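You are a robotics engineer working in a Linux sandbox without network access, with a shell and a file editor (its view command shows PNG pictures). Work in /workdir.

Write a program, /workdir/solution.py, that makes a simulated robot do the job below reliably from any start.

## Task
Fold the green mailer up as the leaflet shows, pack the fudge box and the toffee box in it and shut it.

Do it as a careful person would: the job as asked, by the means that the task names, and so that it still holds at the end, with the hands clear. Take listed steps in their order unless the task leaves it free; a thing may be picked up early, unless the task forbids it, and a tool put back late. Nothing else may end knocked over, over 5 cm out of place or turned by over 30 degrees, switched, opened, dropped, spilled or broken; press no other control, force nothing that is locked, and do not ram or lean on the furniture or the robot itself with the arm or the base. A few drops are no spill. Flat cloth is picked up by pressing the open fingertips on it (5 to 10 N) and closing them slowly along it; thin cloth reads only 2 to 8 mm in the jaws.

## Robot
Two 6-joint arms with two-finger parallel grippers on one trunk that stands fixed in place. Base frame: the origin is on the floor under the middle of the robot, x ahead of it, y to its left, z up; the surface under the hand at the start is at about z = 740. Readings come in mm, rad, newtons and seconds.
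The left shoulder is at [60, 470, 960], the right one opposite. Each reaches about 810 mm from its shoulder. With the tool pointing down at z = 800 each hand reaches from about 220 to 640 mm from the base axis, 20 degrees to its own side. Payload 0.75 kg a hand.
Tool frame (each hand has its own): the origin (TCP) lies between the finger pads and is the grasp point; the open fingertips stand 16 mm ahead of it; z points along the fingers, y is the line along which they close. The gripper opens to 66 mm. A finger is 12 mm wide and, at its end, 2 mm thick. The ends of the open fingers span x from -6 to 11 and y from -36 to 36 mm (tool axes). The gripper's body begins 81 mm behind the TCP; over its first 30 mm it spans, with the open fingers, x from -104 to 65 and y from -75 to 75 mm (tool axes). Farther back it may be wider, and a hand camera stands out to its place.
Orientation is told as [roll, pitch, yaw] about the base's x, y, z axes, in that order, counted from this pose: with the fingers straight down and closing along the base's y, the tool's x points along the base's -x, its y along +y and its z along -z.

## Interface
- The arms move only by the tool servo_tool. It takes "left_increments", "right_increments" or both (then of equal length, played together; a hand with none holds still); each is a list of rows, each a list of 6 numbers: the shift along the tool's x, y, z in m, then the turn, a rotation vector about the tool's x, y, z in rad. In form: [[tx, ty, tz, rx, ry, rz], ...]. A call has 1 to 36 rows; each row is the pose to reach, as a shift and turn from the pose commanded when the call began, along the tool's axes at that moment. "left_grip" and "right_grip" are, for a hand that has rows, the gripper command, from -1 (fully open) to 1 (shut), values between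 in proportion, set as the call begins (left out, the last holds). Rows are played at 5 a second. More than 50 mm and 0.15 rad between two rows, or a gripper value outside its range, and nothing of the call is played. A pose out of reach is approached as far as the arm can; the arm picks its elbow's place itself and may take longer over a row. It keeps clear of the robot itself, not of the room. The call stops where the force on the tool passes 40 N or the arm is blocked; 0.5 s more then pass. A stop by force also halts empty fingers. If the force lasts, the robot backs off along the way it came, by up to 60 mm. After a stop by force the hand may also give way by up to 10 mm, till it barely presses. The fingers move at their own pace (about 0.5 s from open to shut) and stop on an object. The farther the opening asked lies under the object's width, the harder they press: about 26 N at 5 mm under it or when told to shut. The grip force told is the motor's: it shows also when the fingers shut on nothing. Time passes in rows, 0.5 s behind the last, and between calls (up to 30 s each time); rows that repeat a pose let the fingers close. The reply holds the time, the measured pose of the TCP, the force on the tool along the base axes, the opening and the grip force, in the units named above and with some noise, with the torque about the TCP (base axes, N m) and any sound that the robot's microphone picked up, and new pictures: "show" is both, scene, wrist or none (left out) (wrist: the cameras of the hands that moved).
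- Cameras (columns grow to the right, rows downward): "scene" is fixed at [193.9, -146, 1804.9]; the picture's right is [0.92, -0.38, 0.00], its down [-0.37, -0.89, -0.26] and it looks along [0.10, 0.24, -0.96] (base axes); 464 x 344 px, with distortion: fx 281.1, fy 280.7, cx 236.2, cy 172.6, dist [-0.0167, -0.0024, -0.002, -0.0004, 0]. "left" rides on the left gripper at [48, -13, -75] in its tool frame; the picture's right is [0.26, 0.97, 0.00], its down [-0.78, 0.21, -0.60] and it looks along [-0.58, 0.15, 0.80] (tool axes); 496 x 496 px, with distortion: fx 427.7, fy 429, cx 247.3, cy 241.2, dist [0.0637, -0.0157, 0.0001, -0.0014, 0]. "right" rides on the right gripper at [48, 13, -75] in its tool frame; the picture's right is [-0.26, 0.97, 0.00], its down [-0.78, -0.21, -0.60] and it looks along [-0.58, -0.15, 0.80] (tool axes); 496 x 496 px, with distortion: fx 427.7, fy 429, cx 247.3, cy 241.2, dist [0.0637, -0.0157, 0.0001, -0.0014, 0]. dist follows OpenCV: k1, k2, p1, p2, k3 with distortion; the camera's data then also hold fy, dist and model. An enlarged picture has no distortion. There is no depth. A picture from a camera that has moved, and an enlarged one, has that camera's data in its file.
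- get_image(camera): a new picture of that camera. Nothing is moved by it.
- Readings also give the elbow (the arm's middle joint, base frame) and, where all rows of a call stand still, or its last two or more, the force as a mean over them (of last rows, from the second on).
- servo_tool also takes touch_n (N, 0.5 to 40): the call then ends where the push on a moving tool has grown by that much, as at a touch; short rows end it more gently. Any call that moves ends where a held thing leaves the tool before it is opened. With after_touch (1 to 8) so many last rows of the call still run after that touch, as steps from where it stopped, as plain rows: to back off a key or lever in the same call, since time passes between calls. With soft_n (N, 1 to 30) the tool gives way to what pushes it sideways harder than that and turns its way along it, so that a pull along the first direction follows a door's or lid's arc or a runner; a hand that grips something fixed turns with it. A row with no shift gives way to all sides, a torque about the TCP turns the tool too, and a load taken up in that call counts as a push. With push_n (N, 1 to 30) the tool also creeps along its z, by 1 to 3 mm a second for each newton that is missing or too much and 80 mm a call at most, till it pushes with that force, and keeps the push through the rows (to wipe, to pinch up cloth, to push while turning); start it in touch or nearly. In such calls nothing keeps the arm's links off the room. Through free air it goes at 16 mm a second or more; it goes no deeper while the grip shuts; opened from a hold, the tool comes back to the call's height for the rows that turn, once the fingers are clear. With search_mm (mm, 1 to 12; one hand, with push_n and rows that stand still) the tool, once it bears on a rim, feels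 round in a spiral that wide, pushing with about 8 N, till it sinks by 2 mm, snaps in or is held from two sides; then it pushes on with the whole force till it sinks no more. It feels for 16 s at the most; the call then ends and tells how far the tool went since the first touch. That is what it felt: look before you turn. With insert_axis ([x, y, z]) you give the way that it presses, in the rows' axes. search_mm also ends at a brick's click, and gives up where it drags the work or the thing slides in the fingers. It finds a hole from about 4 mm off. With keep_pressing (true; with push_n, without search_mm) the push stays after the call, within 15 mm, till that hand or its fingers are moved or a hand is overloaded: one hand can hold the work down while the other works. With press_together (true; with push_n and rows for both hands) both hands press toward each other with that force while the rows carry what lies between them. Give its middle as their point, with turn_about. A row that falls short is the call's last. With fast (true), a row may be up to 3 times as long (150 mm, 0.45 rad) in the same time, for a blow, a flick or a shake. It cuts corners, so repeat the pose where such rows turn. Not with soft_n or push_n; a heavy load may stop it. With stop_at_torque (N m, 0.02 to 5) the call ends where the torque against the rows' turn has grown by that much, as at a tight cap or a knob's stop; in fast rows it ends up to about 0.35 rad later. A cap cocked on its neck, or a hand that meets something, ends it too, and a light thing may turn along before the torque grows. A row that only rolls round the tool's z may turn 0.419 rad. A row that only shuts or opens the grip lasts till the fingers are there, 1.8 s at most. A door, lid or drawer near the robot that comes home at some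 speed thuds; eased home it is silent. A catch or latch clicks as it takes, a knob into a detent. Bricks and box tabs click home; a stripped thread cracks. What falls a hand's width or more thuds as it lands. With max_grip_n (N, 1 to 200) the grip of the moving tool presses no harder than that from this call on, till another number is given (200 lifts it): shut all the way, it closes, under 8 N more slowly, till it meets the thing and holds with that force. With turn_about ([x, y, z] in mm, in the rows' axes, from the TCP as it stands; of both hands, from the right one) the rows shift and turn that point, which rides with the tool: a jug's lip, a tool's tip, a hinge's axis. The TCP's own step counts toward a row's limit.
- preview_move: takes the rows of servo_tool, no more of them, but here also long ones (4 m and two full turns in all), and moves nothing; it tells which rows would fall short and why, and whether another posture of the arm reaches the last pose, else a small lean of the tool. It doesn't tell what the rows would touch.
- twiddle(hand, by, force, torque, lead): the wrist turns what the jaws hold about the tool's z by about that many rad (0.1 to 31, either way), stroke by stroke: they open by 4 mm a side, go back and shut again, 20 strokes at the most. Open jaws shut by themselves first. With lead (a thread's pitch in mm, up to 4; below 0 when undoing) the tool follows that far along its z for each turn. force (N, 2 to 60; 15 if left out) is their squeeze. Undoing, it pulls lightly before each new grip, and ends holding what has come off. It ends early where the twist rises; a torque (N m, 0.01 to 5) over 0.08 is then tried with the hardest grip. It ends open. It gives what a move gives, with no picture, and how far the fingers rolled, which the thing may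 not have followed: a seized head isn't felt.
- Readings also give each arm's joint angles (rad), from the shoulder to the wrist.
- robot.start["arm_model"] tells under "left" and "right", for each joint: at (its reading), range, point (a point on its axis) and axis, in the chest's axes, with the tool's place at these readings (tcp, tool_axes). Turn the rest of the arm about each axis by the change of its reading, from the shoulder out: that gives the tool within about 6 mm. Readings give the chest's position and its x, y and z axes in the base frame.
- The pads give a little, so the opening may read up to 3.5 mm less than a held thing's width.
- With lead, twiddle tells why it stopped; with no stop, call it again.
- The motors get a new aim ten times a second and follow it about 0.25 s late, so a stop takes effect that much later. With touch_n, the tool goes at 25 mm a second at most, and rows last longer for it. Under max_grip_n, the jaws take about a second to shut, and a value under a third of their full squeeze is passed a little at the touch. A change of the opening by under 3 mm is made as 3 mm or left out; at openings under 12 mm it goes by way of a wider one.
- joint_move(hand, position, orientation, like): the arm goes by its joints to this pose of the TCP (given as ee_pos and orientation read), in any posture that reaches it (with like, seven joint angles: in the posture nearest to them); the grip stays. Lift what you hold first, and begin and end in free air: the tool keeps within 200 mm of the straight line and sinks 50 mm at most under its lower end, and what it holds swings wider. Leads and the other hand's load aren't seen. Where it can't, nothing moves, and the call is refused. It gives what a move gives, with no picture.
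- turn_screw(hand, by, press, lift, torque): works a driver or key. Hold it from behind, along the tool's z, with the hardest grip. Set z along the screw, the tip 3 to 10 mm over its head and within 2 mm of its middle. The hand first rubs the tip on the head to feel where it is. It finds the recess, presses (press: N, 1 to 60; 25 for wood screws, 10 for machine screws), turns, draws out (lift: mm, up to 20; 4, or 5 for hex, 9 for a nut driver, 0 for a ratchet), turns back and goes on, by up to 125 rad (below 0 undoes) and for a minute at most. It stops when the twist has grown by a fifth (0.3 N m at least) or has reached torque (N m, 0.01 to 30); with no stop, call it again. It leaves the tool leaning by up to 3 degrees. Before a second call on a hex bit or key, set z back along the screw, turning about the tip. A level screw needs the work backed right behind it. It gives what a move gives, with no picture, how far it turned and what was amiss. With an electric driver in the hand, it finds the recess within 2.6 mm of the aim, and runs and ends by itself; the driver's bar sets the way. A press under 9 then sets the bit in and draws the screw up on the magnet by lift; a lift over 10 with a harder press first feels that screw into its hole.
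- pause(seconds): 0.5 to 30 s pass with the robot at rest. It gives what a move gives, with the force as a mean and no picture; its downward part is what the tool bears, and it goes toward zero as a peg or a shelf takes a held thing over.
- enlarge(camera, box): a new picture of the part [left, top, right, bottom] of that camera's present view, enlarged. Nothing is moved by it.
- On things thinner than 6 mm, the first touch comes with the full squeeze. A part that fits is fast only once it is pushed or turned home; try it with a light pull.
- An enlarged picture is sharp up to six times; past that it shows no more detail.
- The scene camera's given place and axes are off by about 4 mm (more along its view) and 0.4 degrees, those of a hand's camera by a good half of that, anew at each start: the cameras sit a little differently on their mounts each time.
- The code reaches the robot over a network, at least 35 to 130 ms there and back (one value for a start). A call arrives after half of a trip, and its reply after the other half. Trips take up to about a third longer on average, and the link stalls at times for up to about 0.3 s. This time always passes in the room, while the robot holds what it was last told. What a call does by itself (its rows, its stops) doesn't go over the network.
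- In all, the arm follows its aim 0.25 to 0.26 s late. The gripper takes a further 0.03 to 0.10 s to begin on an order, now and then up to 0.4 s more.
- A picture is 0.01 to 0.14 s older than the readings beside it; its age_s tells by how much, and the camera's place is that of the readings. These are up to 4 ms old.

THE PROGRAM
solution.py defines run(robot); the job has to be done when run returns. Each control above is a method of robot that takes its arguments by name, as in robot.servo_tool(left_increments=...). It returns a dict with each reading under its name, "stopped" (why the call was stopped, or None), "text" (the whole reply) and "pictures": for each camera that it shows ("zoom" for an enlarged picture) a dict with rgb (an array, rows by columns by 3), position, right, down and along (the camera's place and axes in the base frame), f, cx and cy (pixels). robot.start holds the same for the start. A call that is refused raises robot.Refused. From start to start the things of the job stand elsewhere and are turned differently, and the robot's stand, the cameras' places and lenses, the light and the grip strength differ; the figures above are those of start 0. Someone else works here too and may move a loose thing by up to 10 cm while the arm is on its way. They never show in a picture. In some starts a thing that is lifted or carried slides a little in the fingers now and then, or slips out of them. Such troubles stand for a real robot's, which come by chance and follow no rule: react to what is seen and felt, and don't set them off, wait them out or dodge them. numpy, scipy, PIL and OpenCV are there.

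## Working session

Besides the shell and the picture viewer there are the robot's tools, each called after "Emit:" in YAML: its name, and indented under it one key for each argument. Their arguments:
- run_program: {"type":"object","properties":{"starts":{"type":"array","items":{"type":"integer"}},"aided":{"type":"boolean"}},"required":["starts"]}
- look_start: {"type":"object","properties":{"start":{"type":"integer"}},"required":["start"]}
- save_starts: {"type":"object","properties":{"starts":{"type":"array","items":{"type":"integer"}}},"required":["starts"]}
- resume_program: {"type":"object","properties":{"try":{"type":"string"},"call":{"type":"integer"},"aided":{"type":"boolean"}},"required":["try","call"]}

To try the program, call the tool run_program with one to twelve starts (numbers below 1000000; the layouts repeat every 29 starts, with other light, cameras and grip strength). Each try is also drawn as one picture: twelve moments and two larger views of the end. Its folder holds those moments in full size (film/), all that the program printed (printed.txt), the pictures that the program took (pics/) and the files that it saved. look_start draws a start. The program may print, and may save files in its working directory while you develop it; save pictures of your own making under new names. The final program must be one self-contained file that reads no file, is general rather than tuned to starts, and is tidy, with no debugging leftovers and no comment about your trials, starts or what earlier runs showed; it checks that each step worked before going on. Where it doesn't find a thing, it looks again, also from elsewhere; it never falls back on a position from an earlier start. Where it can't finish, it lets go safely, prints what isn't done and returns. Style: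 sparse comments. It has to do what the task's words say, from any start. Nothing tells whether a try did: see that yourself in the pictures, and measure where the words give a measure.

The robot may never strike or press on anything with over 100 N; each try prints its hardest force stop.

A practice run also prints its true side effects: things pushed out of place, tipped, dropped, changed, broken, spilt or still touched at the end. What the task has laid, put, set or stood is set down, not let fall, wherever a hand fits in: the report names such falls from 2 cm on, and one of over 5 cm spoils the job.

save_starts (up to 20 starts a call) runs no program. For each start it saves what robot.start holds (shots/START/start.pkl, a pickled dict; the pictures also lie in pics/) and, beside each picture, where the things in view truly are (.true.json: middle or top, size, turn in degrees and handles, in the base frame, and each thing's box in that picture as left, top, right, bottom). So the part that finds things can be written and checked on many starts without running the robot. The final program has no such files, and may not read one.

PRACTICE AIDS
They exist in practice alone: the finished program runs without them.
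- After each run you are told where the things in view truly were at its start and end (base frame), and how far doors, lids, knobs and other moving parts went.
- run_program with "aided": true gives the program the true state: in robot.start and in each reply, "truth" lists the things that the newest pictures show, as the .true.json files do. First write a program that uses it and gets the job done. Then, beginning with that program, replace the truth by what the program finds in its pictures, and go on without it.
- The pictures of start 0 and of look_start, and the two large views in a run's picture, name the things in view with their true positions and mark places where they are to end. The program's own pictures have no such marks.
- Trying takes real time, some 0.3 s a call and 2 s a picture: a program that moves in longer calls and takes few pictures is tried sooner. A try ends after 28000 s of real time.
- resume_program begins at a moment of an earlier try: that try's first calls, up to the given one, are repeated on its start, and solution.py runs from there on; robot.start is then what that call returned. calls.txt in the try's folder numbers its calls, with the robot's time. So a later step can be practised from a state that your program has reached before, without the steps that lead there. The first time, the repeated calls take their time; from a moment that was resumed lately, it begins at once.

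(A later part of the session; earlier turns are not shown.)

```bash
cd /workdir && cat src/e_hands.py src/g_pack.py
```

```text
MIRROR = np.diag([1.0, -1.0, 1.0, 1.0])
ASIDE = np.array([360.0, 250.0, TABLE + 145])
FLAT_PLACE, WORK_PLACE = on_table(288, 0, 0), on_table(402, 0, 0)
SIDEWAYS = rx(-90) @ DOWN


def hand(yaw, tilt=0, toward=90):
    """A hand that is turned by yaw and whose wrist leans by tilt toward a bearing."""
    return rz(toward) @ ry(tilt) @ rz(yaw - toward) @ DOWN


def finger(gap, which=1):
    return TIP + [0, which * gap / 2, 0]


def behind(T, mm):
    return T @ pose([0, 0, -mm])


def above(T, mm):
    return pose([0, 0, mm]) @ T


def between(x, xs, keys):
    return [np.interp(x, xs, column) for column in zip(*keys)]


def mirror(arm, T):
    return T if arm.side > 0 else MIRROR @ T @ MIRROR


def crease(name, side="left"):
    name = name.replace("_", " ")
    return name if name in PANELS else f"{side} {name}"


def panel(name, **angles):
    return unfold({crease(k): a for k, a in angles.items()})[crease(name)]


def sprung_back(folded, held=False):
    """About where a crease comes to rest after it was folded so far."""
    return max(0, (0.64 if held else 0.55) * (folded - 10))


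class Flap:
    """A flap that a fingertip takes up by its cut edge."""

    def __init__(self, creases, edge, outward, lean=np.eye(3)):
        self.creases, self.lean = creases, lean
        self.edge, self.outward = np.array([*edge, 0.0]), np.array([*outward, 0.0])
        self.bearing = np.degrees(np.arctan2(outward[1], outward[0]))

    def frame(self, a):
        return panel(self.creases[-1], **{name: a / len(self.creases) for name in self.creases})

    def height(self, a):
        return apply(self.frame(a), self.edge)[2]

    def touch(self, a, below=0, off=0, up=0, tilt=8):
        F, tilt = self.frame(a), np.interp(a, [70, 146], [tilt, 26])
        radial = F[:3, :3] @ self.outward
        p = apply(F, self.edge) + radial * off - below * (radial if a > 90 else np.array([0, 0, 1]))
        p[2] = max(p[2], 0) + up
        return at(p, self.lean @ hand(self.bearing - 90, tilt, self.bearing), finger(OPEN))

    def force(self, a, inward, along):
        R = self.frame(a)[:3, :3]
        return R[:, 2] * along - R @ self.outward * inward


class Hands(Sight):
    """Moves in the mailer's frame. Poses are those of the left hand; the right one takes their mirror image."""

    def __init__(self, robot):
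        super().__init__(robot)
        self.holding = {}

    def own(self, arm, T):
        return self.frame @ mirror(arm, T)

    def angle(self, arm, name):
        return self.angles[crease(name, arm.name)]

    def check(self, arm, **expected):
        self.look({crease(name, arm.name): a for name, a in expected.items()})

    def go(self, arm, *poses, **options):
        self.move({arm: [self.own(arm, T) for T in poses]}, **options)

    def swing(self, arm, *poses, **options):
        self.travel({arm: [self.own(arm, T) for T in poses]}, **options)

    def reach(self, arm, *poses, **options):
        """Goes to the poses by way of the arm's own side, where there is room to turn."""
        poses = [self.own(arm, T) for T in poses]
        out = ASIDE * [1, arm.side, 1]
        self.travel({arm: [at(out, arm.goal[:3, :3]), at(out, poses[0][:3, :3])] + poses}, **options)

    def pushing(self, arm, T, force):
        force = self.frame[:3, :3] @ (np.array(force) * [1, arm.side, 1])
        return mirror(arm, inv(self.frame) @ arm.bearing(self.own(arm, T), force))

    def pinch(self, arm, what):
        self.fingers(arm, 0)
        if arm.gap < 0.8:
            raise Setback(f"missed the {what}")

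    def make_sure_unmoved(self):
        before = self.frame
        self.look()
        if norm(self.frame[:3, 3] - before[:3, 3]) > 12 or abs(yaw_of(inv(before) @ self.frame)) > 6:
            raise Setback("the mailer was moved")

    def press_down(self, spots, force):
        """Sets shut fingertips on {arm: pose} and leans on them."""
        self.move({a: [self.own(a, behind(T, 22)), self.own(a, above(T, 6))] for a, T in spots.items()}, gap=0)
        self.move({a: [self.own(a, above(T, -1.5))] for a, T in spots.items()}, step=4, rest=1)
        for _ in range(4):
            heights = {a: a.tip[2] for a in spots}
            self.move({a: [a.bearing(a.pose, [0, 0, -force])] for a in spots}, rest=1)
            if all(a.tip[2] > z - 1.5 for a, z in heights.items()):
                break
        self.holding.update(spots)

    def hold(self, arm, spot, force=16):
        """Holds the mailer down with this hand, unless it does so there already."""
        if np.array_equal(self.holding.get(arm), spot):
            return
        over = behind(spot, (105 - spot[2, 3]) / -spot[2, 2])
        nearby = arm in self.holding and abs(arm.ik(self.own(arm, over))[5] - arm.joints[5]) < 1
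        self.lift_off(arm)
        if nearby:
            self.swing(arm, over)
        else:
            self.reach(arm, over, gap=0)
        self.make_sure_unmoved()
        self.press_down({arm: spot}, force)

    def lift_off(self, *arms):
        arms = [arm for arm in arms if self.holding.pop(arm, None) is not None]
        if arms:
            self.move({a: [a.pose, above(a.pose, 8)] for a in arms}, step=8)
            self.move({a: [behind(a.goal, (TABLE + 125 - a.goal[2, 3]) / -a.goal[2, 2])] for a in arms})

    def stand_aside(self, *arms):
        self.lift_off(*arms)
        view = at(ASIDE, hand(-95, 15))
        self.travel({a: [at(ASIDE * [1, a.side, 1], a.goal[:3, :3]), mirror(a, view)] for a in arms})

    def let_go(self):
        """Frees both hands from wherever they are."""
        holding, self.holding = self.holding, {}
        for arm in sorted(self.arms, key=lambda a: a in holding):
            for back in (15, 45):
                try:
                    self.move({arm: [arm.pose]}, gap=0 if arm in holding else arm.gap + 14, rest=2, max_grip_n=200)
                    self.move({arm: [behind(arm.pose, back)]}, step=10)
                except Setback:
                    continue
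            self.move({arm: [above(arm.goal, max(0, TABLE + 150 - arm.goal[2, 3]))]}, step=20)
        self.stand_aside(*self.arms)

    def take_up(self, arm, flap, least):
        """Bends a flap that lies on the table until it stands by so many degrees."""
        def standing():
            return sum(self.angle(arm, name) for name in flap.creases)

        for attempt in range(5):
            if standing() < least:
                self.lift_edge(arm, flap, max(0, standing()), 12 + 2 * attempt)
                self.check(arm, **{name: 18 / len(flap.creases) for name in flap.creases})
        if standing() < least:
            raise Setback(f"the {flap.creases[-1]} flap stays flat")

    def lift_edge(self, arm, flap, start, margin, upto=70):
        """Slides a fingertip along the table until the flap's edge stops it, and lifts that by friction."""
        def touch(off=0, up=0):
            return flap.touch(start, 99, off, up, 5)

        def felt():
            return apply(mirror(arm, inv(self.frame) @ arm.pose), finger(OPEN)) - apply(touch(), finger(OPEN))

        def lifting(a):
            force = flap.force(a, np.interp(a, [20, 50], [9, 4]), min(2, (a - start) / 6))
            return self.pushing(arm, pose(edge) @ flap.touch(a, flap.height(start), 0, 0, 5), force)

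        self.go(arm, touch(margin + 4, 20 + flap.height(start)), touch(margin, 8), gap=OPEN)
        self.go(arm, touch(margin), self.pushing(arm, touch(margin, -2), [0, 0, -2]), step=4, rest=1)
        table = felt()[2]
        self.go(arm, *[self.pushing(arm, touch(off, table - 1), -2.5 * flap.outward - [0, 0, 3])
                       for off in np.linspace(margin - 2, -3, 6)], step=4, rest=1)
        edge = felt()
        for _ in range(3):
            self.go(arm, self.pushing(arm, pose(edge) @ touch(0, -0.5), -8 * flap.outward - [0, 0, 2]), rest=1)
            last, edge = edge, felt()
            if (last - edge) @ flap.outward < 1.2:
                break
        self.go(arm, *map(lifting, start + np.arange(0, 10, 3)), step=4)
        self.go(arm, *map(lifting, np.linspace(start + 14, upto, 9)), step=7)
        self.go(arm, pose(flap.outward * 12) @ flap.touch(upto), flap.touch(sprung_back(upto), 0, 25, 25), step=15)

    def pry(self, arm, flap, start, upto, along, wait=0):
        """Folds a flap that stands off the table further over, with a finger under its edge."""
        def push(a):
            drive = along * min(1, (a - start) / 12) * (1 + max(0, a - 60) / 90)
            return self.pushing(arm, flap.touch(a, 8), flap.force(a, np.interp(a, [110, 150], [4, 0]), drive))

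        self.go(arm, flap.touch(start, 8, 14, 20), flap.touch(start, 8, 9, 7), gap=OPEN)
        self.go(arm, flap.touch(start, 8, 6), flap.touch(start, 8, -0.5), step=3)
        self.go(arm, *map(push, np.linspace(start + 10, upto, int((upto - start) / 8))), step=7)
        if wait:
            self.wait(wait)
        way_back = [flap.touch(a, 8) for a in np.arange(upto - 12, 70, -15)] if upto > 100 else []
        last = 68 if way_back else upto
        self.go(arm, *way_back, pose(flap.outward * 12) @ flap.touch(last, 8),
                pose(flap.outward * 10) @ flap.touch(min(last, sprung_back(upto, wait)), 0, 15, 25), step=15)


ON_SIDE_WALL = at([5, 103.5, 71], hand(0, 40))
PARKING_X, PARKING_Y, CLEAR_Y = 385.0, 450.0, 385.0


class Packing(Folding):
    def pick(self, name, off_centre=0):
        """Takes a sweets box by its long sides. Returns the arm."""
        box = self.find_box(name)
        for _ in range(4):
            arm = self.left if box[1, 3] > self.frame[1, 3] else self.right
            grasps = [box @ at([0, 0, 7], hand(yaw), TIP - [off_centre, 0, 0]) for yaw in (0, 180)]
            grasp = min(grasps, key=lambda T: abs(arm.ik(T)[5]))
            self.travel({arm: [above(grasp, 130), above(grasp, 50)]}, gap=OPEN)
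            seen, box = box, self.find_box(name, arm)
            if norm(box[:3, 3] - seen[:3, 3]) < 12 and abs(wrap(yaw_of(inv(seen) @ box), 180)) < 10:
                break
            self.move({arm: [above(grasp, 130)]})
        else:
            raise Setback(f"the {name} box keeps moving")
        box = box @ pose([0, 0, 0], rz(180 * round(yaw_of(inv(box) @ seen) / 180)))
        grasp = box @ inv(seen) @ grasp
        self.move({arm: [above(grasp, 28)]})
        self.settle(arm)
        self.move({arm: [grasp]}, step=10)
        self.move({arm: [grasp]}, gap=0, rest=5, max_grip_n=12)
        self.still_held(arm, name)
        return arm

    def still_held(self, arm, name):
        if abs(arm.gap + 1 - BOXES[name][1]) > 4:
            raise Setback(f"the {name} box is not in the fingers")

    def park(self, name):
        """Sets a sweets box aside if it lies where the mailer is to be folded."""
        box = self.find_box(name)
        length, width, _ = BOXES[name]
        if abs(box[1, 3]) - np.abs(box[1, :2]) @ [length / 2, width / 2] > CLEAR_Y:
            return
        arm = self.pick(name)
        held = arm.goal
        place = at([PARKING_X, arm.side * max(PARKING_Y, abs(box[1, 3])), TABLE + 6], hand(0))
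        self.move({arm: [above(held, 12)]}, step=6)
        self.move({arm: [blend(above(held, 12), above(place, 12), s) for s in (0.5, 1)]}, step=20)
        self.move({arm: [place]}, step=6)
        self.fingers(arm, OPEN, max_grip_n=200)
        self.move({arm: [above(place, 120)]})

    def bring(self, name, off_centre=0):
        self.stand_aside(*self.arms)
        arm = self.pick(name, off_centre)
        self.move({arm: [above(arm.goal, 15)]}, step=8)
        self.swing(arm, at([-30, 230, 25], hand(-90)))
        self.still_held(arm, name)
        self.make_sure_unmoved()
        self.go(arm, at([-40, 210, 100], hand(-90)))
        return arm

    def pack_back(self, name):
        """Leans the first box, so that the hand stays clear of the lid, and sets it by the back wall."""
        def edge(u, z):
            return at([u, 32, z], hand(-90, 18, 180), TIP + [0, -BOXES[name][1] / 2, 7])

        arm = self.bring(name)
        self.go(arm, edge(-40, 95), edge(-20, 85), edge(0, 50), edge(10, 22), step=20)
        self.go(arm, edge(12, 1.5), step=6, rest=1)
        self.still_held(arm, name)
        self.go(arm, edge(10, 2.5), gap=BOXES[name][1] + 9, rest=2, max_grip_n=200)
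        self.go(arm, edge(0, 30), step=10)
        self.go(arm, edge(-20, 90), edge(-45, 110))
        self.make_sure_packed(name, arm)

    def pack_front(self, name):
        def middle(u, z):
            return at([u, 33, z], hand(-90, 3, 0))

        arm = self.bring(name, 8)
        self.go(arm, middle(-40, 100), middle(-30, 90), middle(-24, 45), step=20)
        self.go(arm, middle(-21, 28), middle(-16, 9), step=5, rest=1)
        self.still_held(arm, name)
        self.go(arm, middle(-14, 9), gap=BOXES[name][1] + 7, rest=2, max_grip_n=200)
        self.go(arm, middle(-16, 36), step=10)
        self.go(arm, middle(-40, 115))
        self.make_sure_packed(name, arm)

    def make_sure_packed(self, name, arm):
        self.look()
        self.find_box(name, arm)

    def lower_lid(self, arm):
        """Pushes the lid forward until its wings are in the box."""
        def push(a, force=1):
            r, turn, lean = between(a, [-21, 0, 15, 35, 62], [
                (14, -50, 30), (28, -46, 36), (32, -38, 42), (34, -20, 44), (34, 7, 44)])
            T = at(apply(panel("lid", back=90.5, lid=a), [TUCK_U - r, 58, 0]),
                   ry(-turn) @ rx(lean - 90) @ rz(-90) @ DOWN, finger(OPEN))
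            normal, down = np.interp(a, [-21, 0], [1, 3.5]), np.interp(a, [-21, 0, 40], [0, 2, 0])
            return self.pushing(arm, T, force * np.array([-normal * cos(a), 0, -normal * sin(a) - down]))

        start = self.angles["lid"]
        self.reach(arm, behind(push(start, 0), 90), gap=OPEN)
        self.go(arm, push(start, 0) @ pose([0, 4, -15]))
        self.go(arm, push(start, 0) @ pose([0, 4, 0]), step=5)
        self.go(arm, *[push(a) for a in np.linspace(start, 62, 15)[1:]], step=8, turn=5)
        self.go(arm, *[push(a, 0) for a in (55, 45, 35, 28)], step=10, turn=5)
        self.go(arm, behind(push(28, 0), 90))
        self.look({"lid": 35, "tuck": self.angles["tuck"]})

    def tuck_in(self, arm):
        """With one finger on the lid and one on the tuck flap, steers the flap behind the front wall."""
        on_tuck, on_lid = 38, 48

        def span(tuck):
            return np.sqrt(on_tuck**2 + on_lid**2 + 2 * on_tuck * on_lid * cos(tuck))

        def press(lid, turn, gap):
            return at(apply(panel("lid", back=90.5, lid=lid), [TUCK_U - on_lid, 50, 0]),
                      ry(-turn) @ rx(-48) @ rz(90) @ DOWN, finger(gap, -1))

        def astride(lid, tuck):
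            return press(lid, lid - 90 + np.degrees(np.arcsin(on_tuck * sin(tuck) / span(tuck))), span(tuck))

        def push(lid, tuck):
            bend, close = 5 * min(1, (tuck - tuck_0) / 30), 5 * min(1, (lid - lid_0) / 12)
            a = lid + tuck - 90
            return self.pushing(arm, astride(lid, tuck),
                                [bend * sin(a) - close * cos(lid), 0, -bend * cos(a) - close * sin(lid)])

        lid_0, tuck_0 = self.angles["lid"], min(self.angles["tuck"], 90)
        self.reach(arm, behind(astride(lid_0, tuck_0), 80), gap=OPEN)
        self.go(arm, behind(astride(lid_0, tuck_0), 15))
        self.go(arm, astride(lid_0, tuck_0), step=5)
        stages = np.array([(lid_0, tuck_0), (min(lid_0 + 6, 50), 98), (54, 116), (62, 118), (69, 118)])
        for a, b in zip(stages, stages[1:]):
            self.go(arm, *[push(*(a + (b - a) * s / 3)) for s in (1, 2, 3)], gap=span(b[1]), step=6, turn=4)
        self.go(arm, self.pushing(arm, press(70, 8, span(118)), [-2, 0, -6]), step=6, turn=5)
        for lid, turn in ((73, 3), (81, 0), (90, 0), (92, 0)):
            self.go(arm, self.pushing(arm, press(lid, turn, OPEN), [0, 0, -9]), gap=OPEN, step=6, turn=5)
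        self.go(arm, press(90, 0, OPEN), above(press(90, 0, OPEN), 90), step=8)
        self.look({"lid": 90, "tuck": 90})

    def shut(self):
        arm = self.left
        self.hold(self.right, ON_SIDE_WALL, 13)
        if self.angles["lid"] < 25:
            self.lower_lid(arm)
        self.tuck_in(arm)
        if self.angles["lid"] < 84:
            raise Setback("the lid is not shut")
        self.stand_aside(*self.arms)

    def prepare(self):
        self.calibrate()
        for name in BOXES:
            self.park(name)
        self.stand_aside(*self.arms)
        self.look()
        self.slide_to(FLAT_PLACE)
        self.calibrate()

    def steps(self):
        left, right = self.arms
        return [
            ("laying out the work", self.prepare),
            ("the back wall", self.back_wall),
            ("the front wall", self.front_wall),
            ("the left back ear", lambda: self.back_ear(left)),
            ("the left front ear", lambda: self.front_ear(left)),
            ("the right back ear", lambda: self.back_ear(right)),
            ("the right front ear", lambda: self.front_ear(right)),
            ("setting the back wall upright", self.right_back_wall),
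            ("the right side wall", lambda: self.side_wall(right)),
            ("leaning the lid back", self.lid_back),
            ("the left side wall", lambda: self.side_wall(left)),
            ("the tuck flap", self.tuck),
            ("the left wing", lambda: self.wing(left)),
            ("the right wing", lambda: self.wing(right)),
            ("packing the toffee box", lambda: self.pack_back("toffee")),
            ("packing the fudge box", lambda: self.pack_front("fudge")),
            ("shutting the lid", self.shut),
        ]
```

```bash
cd /workdir && cat src/f_fold.py
```

```text
ON_LID = at([205, 60, CARD], hand(-30, 20, 110))
ON_BASE = at([-6, 44, CARD], hand(90, 13, 140))
BESIDE_WING = at([-10, 30, CARD], hand(90, 6, 140))
BESIDE_EARS = at([-3, 49, CARD], hand(-185, 15, 123))
ON_FRONT_WALL = at([-77, 43, CARD], hand(-88, 25, 155))
NEAR_FRONT = at([-16, 54, CARD], hand(-178, 22, 95))
NEAR_BACK = at([32, 75, CARD], hand(-180, 17, 186))


def astride(v, z, tilt, gap=OPEN, which=-1):
    """A hand across the left side wall, placed by its inner fingertip."""
    return at([-28, v, z], hand(0, tilt) @ ry(-12), finger(gap, which))


def outside(z, gap, tilt=0, v=109.8):
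    return astride(v, z, tilt, gap, 1)


class Folding(Hands):
    def __init__(self, robot):
        super().__init__(robot)
        self.tabs_home = {arm: 0 for arm in self.arms}

    def lies_at(self, place, slack=1.0):
        off = inv(place) @ self.frame
        return np.all(np.abs([*off[:2, 3], yaw_of(off)]) < slack * np.array([12, 14, 4.5]))

    def slide_to(self, place):
        """Slides the mailer, while its side flaps lie flat, to where both arms can work on it."""
        for _ in range(7):
            if self.lies_at(place):
                return
            off, yaw = inv(place) @ self.frame, yaw_of(self.frame)
            upright = {a: rz(-yaw * a.side) @ hand(-165, 12, 45) for a in self.arms}
            if norm(off[:2, 3]) > 45:
                arm = self.left if off[1, 3] > 0 else self.right
                spots = {arm: at([40, 50, CARD], upright[arm])}
                way = [on_table(place[0, 3], self.frame[1, 3], yaw), on_table(*place[:2, 3], yaw)]
            else:
                spots = {a: at([52, 160, CARD], upright[a]) for a in self.arms}
                way = [place]
            self.stand_aside(*self.arms)
            self.travel({a: [self.own(a, above(T, 80))] for a, T in spots.items()}, gap=0)
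            self.make_sure_unmoved()
            self.press_down(spots, 12)
            self.drag(way, 12)
            self.stand_aside(*spots)
            self.look()
        raise Setback("the mailer does not slide into place")

    def drag(self, way, force):
        spots = {a: (apply(inv(self.frame), a.tip), a.pose[:3, :3]) for a in self.holding}

        def stretch(arm):
            tip, R = spots[arm]
            ahead = (apply(self.frame, tip) - arm.tip) * [1, 1, 0]
            pull = force * (0.55 * ahead / max(norm(ahead), 4) - [0, 0, 1])
            return [arm.bearing(at(arm.tip + s * ahead, R), pull) for s in (0.1, 1)]

        for end in way + way[-1:] * 2:
            for row in divided({0: self.frame}, {0: end}, 40, 10):
                self.frame = row[0]
                self.move({a: stretch(a) for a in spots}, step=12, rest=1)

    def carry(self, arm, place):
        """Moves the mailer by the part that this hand grips."""
        for _ in range(3):
            self.look()
            if self.lies_at(place, 0.6):
                return
            there = place @ inv(self.frame) @ arm.goal
            self.move({arm: [above(arm.goal, 9), above(there, 9), there]}, step=8, turn=3, rest=1)
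            self.frame = place

    def back_wall(self):
        """Takes up a wing of the lid and, holding that, turns the lid and the back wall over."""
        arm, holder = self.left, self.right
        wing = Flap(["wing"], (212, 156.4), (0, 1))

        def grasp(wall, e, lag=0):
            return panel("wing", back=wall + lag, lid=-2 * lag, wing=e) @ at(
                [215, WING_V + 30, CARD / 2], rz(-18) @ SIDEWAYS @ rz(180))

        if self.angles["back"] < 12:
            self.slide_to(FLAT_PLACE)
            if self.angle(arm, "wing") < 20:
                self.hold(holder, ON_LID, 18)
                self.reach(arm, wing.touch(0, 0, 25, 50), gap=OPEN)
                self.take_up(arm, wing, 20)
        spot = [-46, 75, CARD]
        first, last = at(spot, hand(-70, 19, 20)), at(spot, hand(-70, 36, 178))
        self.hold(holder, first if self.frame[0, 3] < 350 else last, 12)
        wall, e = self.angles["back"], max(self.angle(arm, "wing"), 40 - self.angles["back"])
        self.swing(arm, at([212, 210, 100 + wall], hand(90, 20)), behind(grasp(wall, e), 55), gap=40)
        self.settle(arm)
        self.go(arm, grasp(wall, e))
        self.pinch(arm, "wing")
        self.go(arm, *[grasp(a, e * max(0, 1 - (a - wall) / 50)) for a in np.linspace(wall, 65, 12)], step=20)
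        self.look({"back": 62, "left wing": 0})
        start, paths = self.frame, {arm: [], holder: []}
        for s in np.linspace(0, 1, 9)[1:]:
            self.frame = blend(start, WORK_PLACE @ pose([28, 0, 0], rz(2)), s)
            paths[arm].append(self.own(arm, grasp(65, 0)))
            paths[holder].append(self.own(holder, self.pushing(
                holder, blend(self.holding[holder], last, s * s), [5 * (s < 1), 0, -10])))
        self.move(paths, step=20)
        self.look()
        self.go(arm, *[grasp(a, 0) for a in range(73, 123, 7)], step=20)
        del self.holding[holder]
        self.move({holder: [holder.pose, behind(holder.pose, 15)]})
        self.go(holder, at([-80, 135, 48], last[:3, :3]), at([-90, 230, 70], hand(-60, 20, 150)))
        over = [grasp(a, *between(a, [100, 125, 156], [(0, 0), (0, 8), (-14, 14)])) for a in np.linspace(96, 157, 9)]
        self.go(arm, *over[4:], step=20)
        self.wait(14)
        self.go(arm, *over[::-1], step=20)
        self.look({"back": 92, "lid": 3, "left back ear": -4, "right back ear": -4})
        if self.angles["front"] < 8:
            self.tip_forward(arm, grasp(92, 0, 4))
        self.carry(arm, WORK_PLACE)
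        self.fingers(arm, 43)
        self.go(arm, behind(over[0], 60))
        self.look({"back": 86})
        if self.angles["back"] < 76:
            raise Setback("the back wall does not stand")

    def tip_forward(self, arm, grasp):
        """Breaks in the front crease by tipping the base up while the front wall is held flat."""
        def tipped(*angles):
            self.go(arm, *[inv(panel("front", front=a)) @ grasp for a in angles], step=20)

        self.hold(self.other(arm), ON_FRONT_WALL, 17)
        tipped(8, 16, 24, 32, 38, 43, 36, 28, 20)
        self.lift_off(self.other(arm))
        tipped(13, 6, 0)
        self.stand_aside(self.other(arm))
        self.angles["front"] = 15

    def front_wall(self):
        arm, holder = self.left, self.right
        wall = Flap(["front"], (-135.3, 26), (-1, 0), rx(-12))
        self.reach(arm, at([-120, 120, 110], hand(90, 10, 180)), wall.touch(0, 0, 15, 90), gap=OPEN)
        if self.angles["front"] < 35:
            self.hold(holder, NEAR_FRONT)
            self.take_up(arm, wall, 10)
            self.pry(arm, wall, max(4, self.angles["front"] - 4), 90, 4)
            self.check(arm, front=43)
            if self.angles["front"] < 25:
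                raise Setback("the front wall stays flat")
        self.hold(holder, NEAR_BACK)
        for upto in (142, 147):
            self.pry(arm, wall, self.angles["front"] - 4, upto, 4, wait=14)
            self.look({"front": 86, "left front ear": -4, "right front ear": -4})
            if self.angles["front"] > 82:
                break
        self.go(arm, at([-120, 120, 110], hand(90, 10, 180)))
        if self.angles["front"] < 76:
            raise Setback("the front wall does not stand")

    def back_ear(self, arm):
        self.stand_aside(arm)
        self.hold(self.other(arm), BESIDE_EARS)
        wall = self.angles["back"]
        leans = [(-103, 58, 73), (-114, 54, 76), (-102, 51, 83), (-55, 24, 132), (-62, 25, 160)]

        def push(a, r=53, up=0):
            p = apply(panel("back ear", back=wall, back_ear=a), [BACK_U + 25, EAR_V + r, -5])
            return at(p + [0, 0, up], hand(*between(a, [0, 35, 65, 100, 147], leans)))

        start = min(self.angle(arm, "back ear"), 0) - 22
        self.swing(arm, push(start, 120, 70), gap=0)
        self.go(arm, push(start, 85, 15), push(start))
        self.go(arm, *[push(a) for a in np.linspace(start + 12, 146, 14)], step=12)
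        self.wait(10)
        self.go(arm, *[push(a) for a in (131, 119, 107, 95)], at([0, 135, 45], hand(-70, 28, 120)),
                at([-10, 180, 120], hand(-70, 20, 120)), step=20)
        self.check(arm, back_ear=86, back=wall - 5)
        if self.angle(arm, "back ear") < 70:
            raise Setback("a back ear is not folded")

    def front_ear(self, arm):
        self.hold(self.other(arm), BESIDE_EARS)
        wall, start = self.angles["front"], self.angle(arm, "front ear")

        def grasp(a, wall=wall):
            ear = panel("front ear", front=wall, front_ear=a)
            R = panel("front ear", front=85, front_ear=a)[:3, :3] @ [[0, 0, 1], [-1, 0, 0], [0, -1, 0]] @ ry(-6)
            return at(apply(ear, [FRONT_U - 43, EAR_V + 45, CARD / 2]), R)

        self.swing(arm, behind(grasp(start), 70), gap=36)
        self.go(arm, grasp(start))
        self.pinch(arm, "front ear")
        self.go(arm, *[grasp(a) for a in np.linspace(start, 148, 13)[1:]], step=12)
        self.wait(10)
        self.go(arm, grasp(130), grasp(110), grasp(90))
        self.go(arm, grasp(90, 93), self.pushing(arm, grasp(90, 93), [2, 0, -5]), step=5, rest=2)
        self.go(arm, grasp(90, 91), step=5)
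        self.fingers(arm, 20)
        self.go(arm, behind(grasp(90, 91), 70))
        self.check(arm, front_ear=86, front=87)
        if self.angle(arm, "front ear") < 70:
            raise Setback("a front ear is not folded")

    def right_back_wall(self):
        """Folding the back ears makes the back wall lean out. This sets it upright by one of them."""
        arm, wall, ear = self.right, self.angles["back"], self.angles["right back ear"]

        def grasp(a):
            p = apply(panel("back ear", back=a, back_ear=ear), [BACK_U + 44, EAR_V + 40, CARD / 2])
            return at(p, hand(-180, 16 + a - wall, 180))

        if wall > 82:
            return
        self.hold(self.left, BESIDE_EARS)
        self.swing(arm, behind(grasp(wall), 60), gap=33)
        self.go(arm, grasp(wall))
        self.pinch(arm, "back ear")
        self.go(arm, grasp((wall + 93) / 2), grasp(93), self.pushing(arm, grasp(93), [-2, 0, -6]), step=5, rest=2)
        self.go(arm, grasp(91), step=5)
        self.fingers(arm, 20)
        self.go(arm, behind(grasp(91), 60))
        self.look({"back": 86})
        if self.angles["back"] < 79:
            raise Setback("the back wall leans out")

    def lid_back(self):
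        """Bends the lid backward, out of the hands' way."""
        arm = self.left

        def push(a, off=0):
            return at(apply(panel("lid", back=88, lid=a), [LID_U + 95, 45, CARD + off]), hand(0, 45, 150))

        self.stand_aside(arm)
        self.hold(self.right, ON_BASE)
        self.reach(arm, at([-20, 120, 150], hand(0, 20, 150)), push(5, 25), gap=0)
        self.go(arm, *[push(a) for a in (5, -10, -25, -40, -52, -60)], step=12)
        self.go(arm, push(-35), push(0), at([-20, 120, 150], hand(0, 20, 150)))
        self.look({"back": 87, "lid": -23})
        if self.angles["lid"] > -15:
            raise Setback("the lid does not lean back")

    def curl_side(self, arm):
        """Breaks in the creases of a side flap, so that it stands curled toward the box."""
        edge = Flap(["top", "inner"], (-12, 250.5), (0, 1), ry(-8))

        def scoop(v, z, gap=OPEN):
            return at([-38, v, z], hand(0, 50) @ ry(-10), finger(gap))

        def under(a, r, gap=OPEN):
            return scoop(TOP_V + r * cos(a) + 1.3 * sin(a), 1.3 + r * sin(a) - 1.3 * cos(a), gap)

        def grasp(outer, curl):
            return panel("inner", outer=outer, top=curl - 15, inner=15) @ at(
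                [-38, INNER_V + 46, CARD / 2], SIDEWAYS @ ry(-10))

        self.reach(arm, edge.touch(0, 0, 15, 80), gap=OPEN)
        self.take_up(arm, edge, 9)
        self.go(arm, scoop(278, 35), scoop(262, 12))
        self.go(arm, scoop(256, 3.5), scoop(241, 3.5), step=4)
        self.go(arm, under(8, 64), under(20, 65), under(32, 63), under(38, 52), step=7)
        self.go(arm, under(38, 52, 33), gap=33, step=8)
        self.go(arm, grasp(10, 28), gap=0, step=8, rest=2)
        if arm.gap < 0.8:
            raise Setback("missed the side flap")
        for outer, curl, force in ((12, 45, 8), (14, 62, 8), (16, 82, 6), (18, 108, 3)):
            self.go(arm, self.pushing(arm, grasp(outer, curl), [0, -force * cos(outer), -force * sin(outer)]),
                    step=8, turn=5)
        self.go(arm, grasp(30, 95), grasp(45, 82), grasp(58, 70), step=12)
        self.go(arm, grasp(45, 68), grasp(30, 66), step=15)
        self.fingers(arm, 33)
        self.go(arm, behind(grasp(30, 66), 54))
        self.check(arm, outer=27, top=45, inner=15)

    def side_wall(self, arm):
        """Rolls a side flap over the ears and presses its tabs into the slots."""
        self.stand_aside(arm)
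        self.hold(self.other(arm), ON_BASE)
        if self.angle(arm, "outer") < 15 or self.angle(arm, "top") < 25:
            self.curl_side(arm)
        if self.angle(arm, "outer") < 75:
            self.swing(arm, astride(215, 130, 45), astride(205, 88, 52), gap=OPEN)
            self.go(arm, astride(150, 92, 50), astride(117, 92, 45), astride(104, 81, 40), astride(101, 71, 35),
                    step=10, turn=4)
            self.wait(10)
            self.go(arm, astride(99, 82, 33), astride(76, 82, 26), astride(50, 80, 18), astride(46, 67, 11),
                    step=10, turn=4)
        else:
            self.reach(arm, outside(130, OPEN, v=115), gap=OPEN)
        self.go(arm, outside(55, OPEN, v=111.8), step=10, turn=4)
        self.lock_side(arm)
        self.check(arm, outer=90, top=82, inner=98)
        if self.tabs_home[arm] < 2 or self.angle(arm, "outer") < 82:
            raise Setback("a side wall is not locked")

    def lock_side(self, arm):
        """Pinches the inner wall against the outer one and rocks the hand until both tabs have clicked."""
        def count():
            self.tabs_home[arm] += self.clicks
            self.clicks = 0
            return self.tabs_home[arm]

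        self.clicks = 0
        for gap, z, then in ((66, 46, 57), (57, 35, 47), (47, 26, 37), (37, 19, 30), (30, 13, 24)):
            self.go(arm, outside(z, then), gap=gap, step=5)
        self.go(arm, outside(11, 14), gap=0, rest=3)
        for rock in (10, 12, 15, 15):
            if count() < 2:
                tilt = rock if arm.gap > 10 else -rock
                self.go(arm, outside(11, arm.gap, tilt), outside(11, 9, tilt), outside(11, 9), turn=4, rest=1)
        self.go(arm, astride(105, 14, 0, 0), astride(105, 85, 0, 0), gap=30)
        self.go(arm, astride(102.5, 80, 0, 0), gap=0, rest=1)
        top = astride(102.5, 72, 0, 0)
        self.go(arm, top, step=4)
        self.go(arm, self.pushing(arm, top, [0, 0, -12]), step=5, rest=2)
        self.go(arm, top, astride(125, 110, 0, 0))
        count()

    def tuck(self):
        arm = self.left
        self.stand_aside(arm)
        self.hold(self.right, ON_BASE)
        wall, lid, start = (self.angles[name] for name in ("back", "lid", "tuck"))

        def grasp(a):
            return panel("tuck", back=wall, lid=lid, tuck=a) @ at(
                [TUCK_U + 35, 72, CARD / 2], rz(-30) @ SIDEWAYS @ rz(180))

        self.swing(arm, at([20, 230, 190], hand(100, 40)), behind(grasp(start), 70), gap=43)
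        self.go(arm, grasp(start), step=15)
        self.pinch(arm, "tuck flap")
        self.go(arm, *[grasp(a) for a in np.linspace(start, 132, 13)[1:]], step=15)
        self.wait(10)
        self.go(arm, *[grasp(a) for a in (118, 105, 91, 78)], step=15)
        self.fingers(arm, 33)
        self.go(arm, behind(grasp(78), 70))
        self.check(arm, tuck=77, lid=lid)
        if self.angles["tuck"] < 60:
            raise Setback("the tuck flap is not bent")

    def wing(self, arm):
        """Pushes a wing over with one finger and squeezes it against the lid with both."""
        if arm is self.right:
            self.stand_aside(arm)
        self.hold(self.other(arm), BESIDE_WING)
        wall, lid, R = self.angles["back"], self.angles["lid"], rz(-25) @ SIDEWAYS
        F = panel("lid", back=wall, lid=lid)

        def touch(a, r=48, give=0):
            p = [LID_U + 54, WING_V + r * cos(a) + 1.3 * sin(a), 1.3 + r * sin(a) - 1.3 * cos(a)]
            return panel("lid", back=wall, lid=lid + give) @ at(p, R, finger(OPEN, -1))

        def push(a):
            force = F[:3, :3] @ [0, -sin(a), cos(a)] * np.interp(a, [-10, 15], [0, 5])
            return self.pushing(arm, touch(a, give=np.interp(a, [-10, 20, 60, 90, 120], [0, 10, 10, 5, 0])), force)

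        self.swing(arm, touch(-15, 120), gap=OPEN)
        self.go(arm, touch(-20, 75), touch(-20), step=15)
        self.go(arm, *[push(a) for a in np.linspace(-10, 125, 16)], step=10)
        for gap in (40, 21):
            self.go(arm, F @ at([LID_U + 54, WING_V - 40, -1], R, finger(gap)), gap=gap, step=8, rest=1)
        self.wait(10)
        self.go(arm, touch(130), gap=OPEN, step=8)
        self.go(arm, touch(110), touch(90), touch(70), touch(50, 70), touch(20, 120), step=15)
        self.check(arm, wing=88, lid=lid)
        if self.angle(arm, "wing") < 75:
            raise Setback("a wing is not bent")
```

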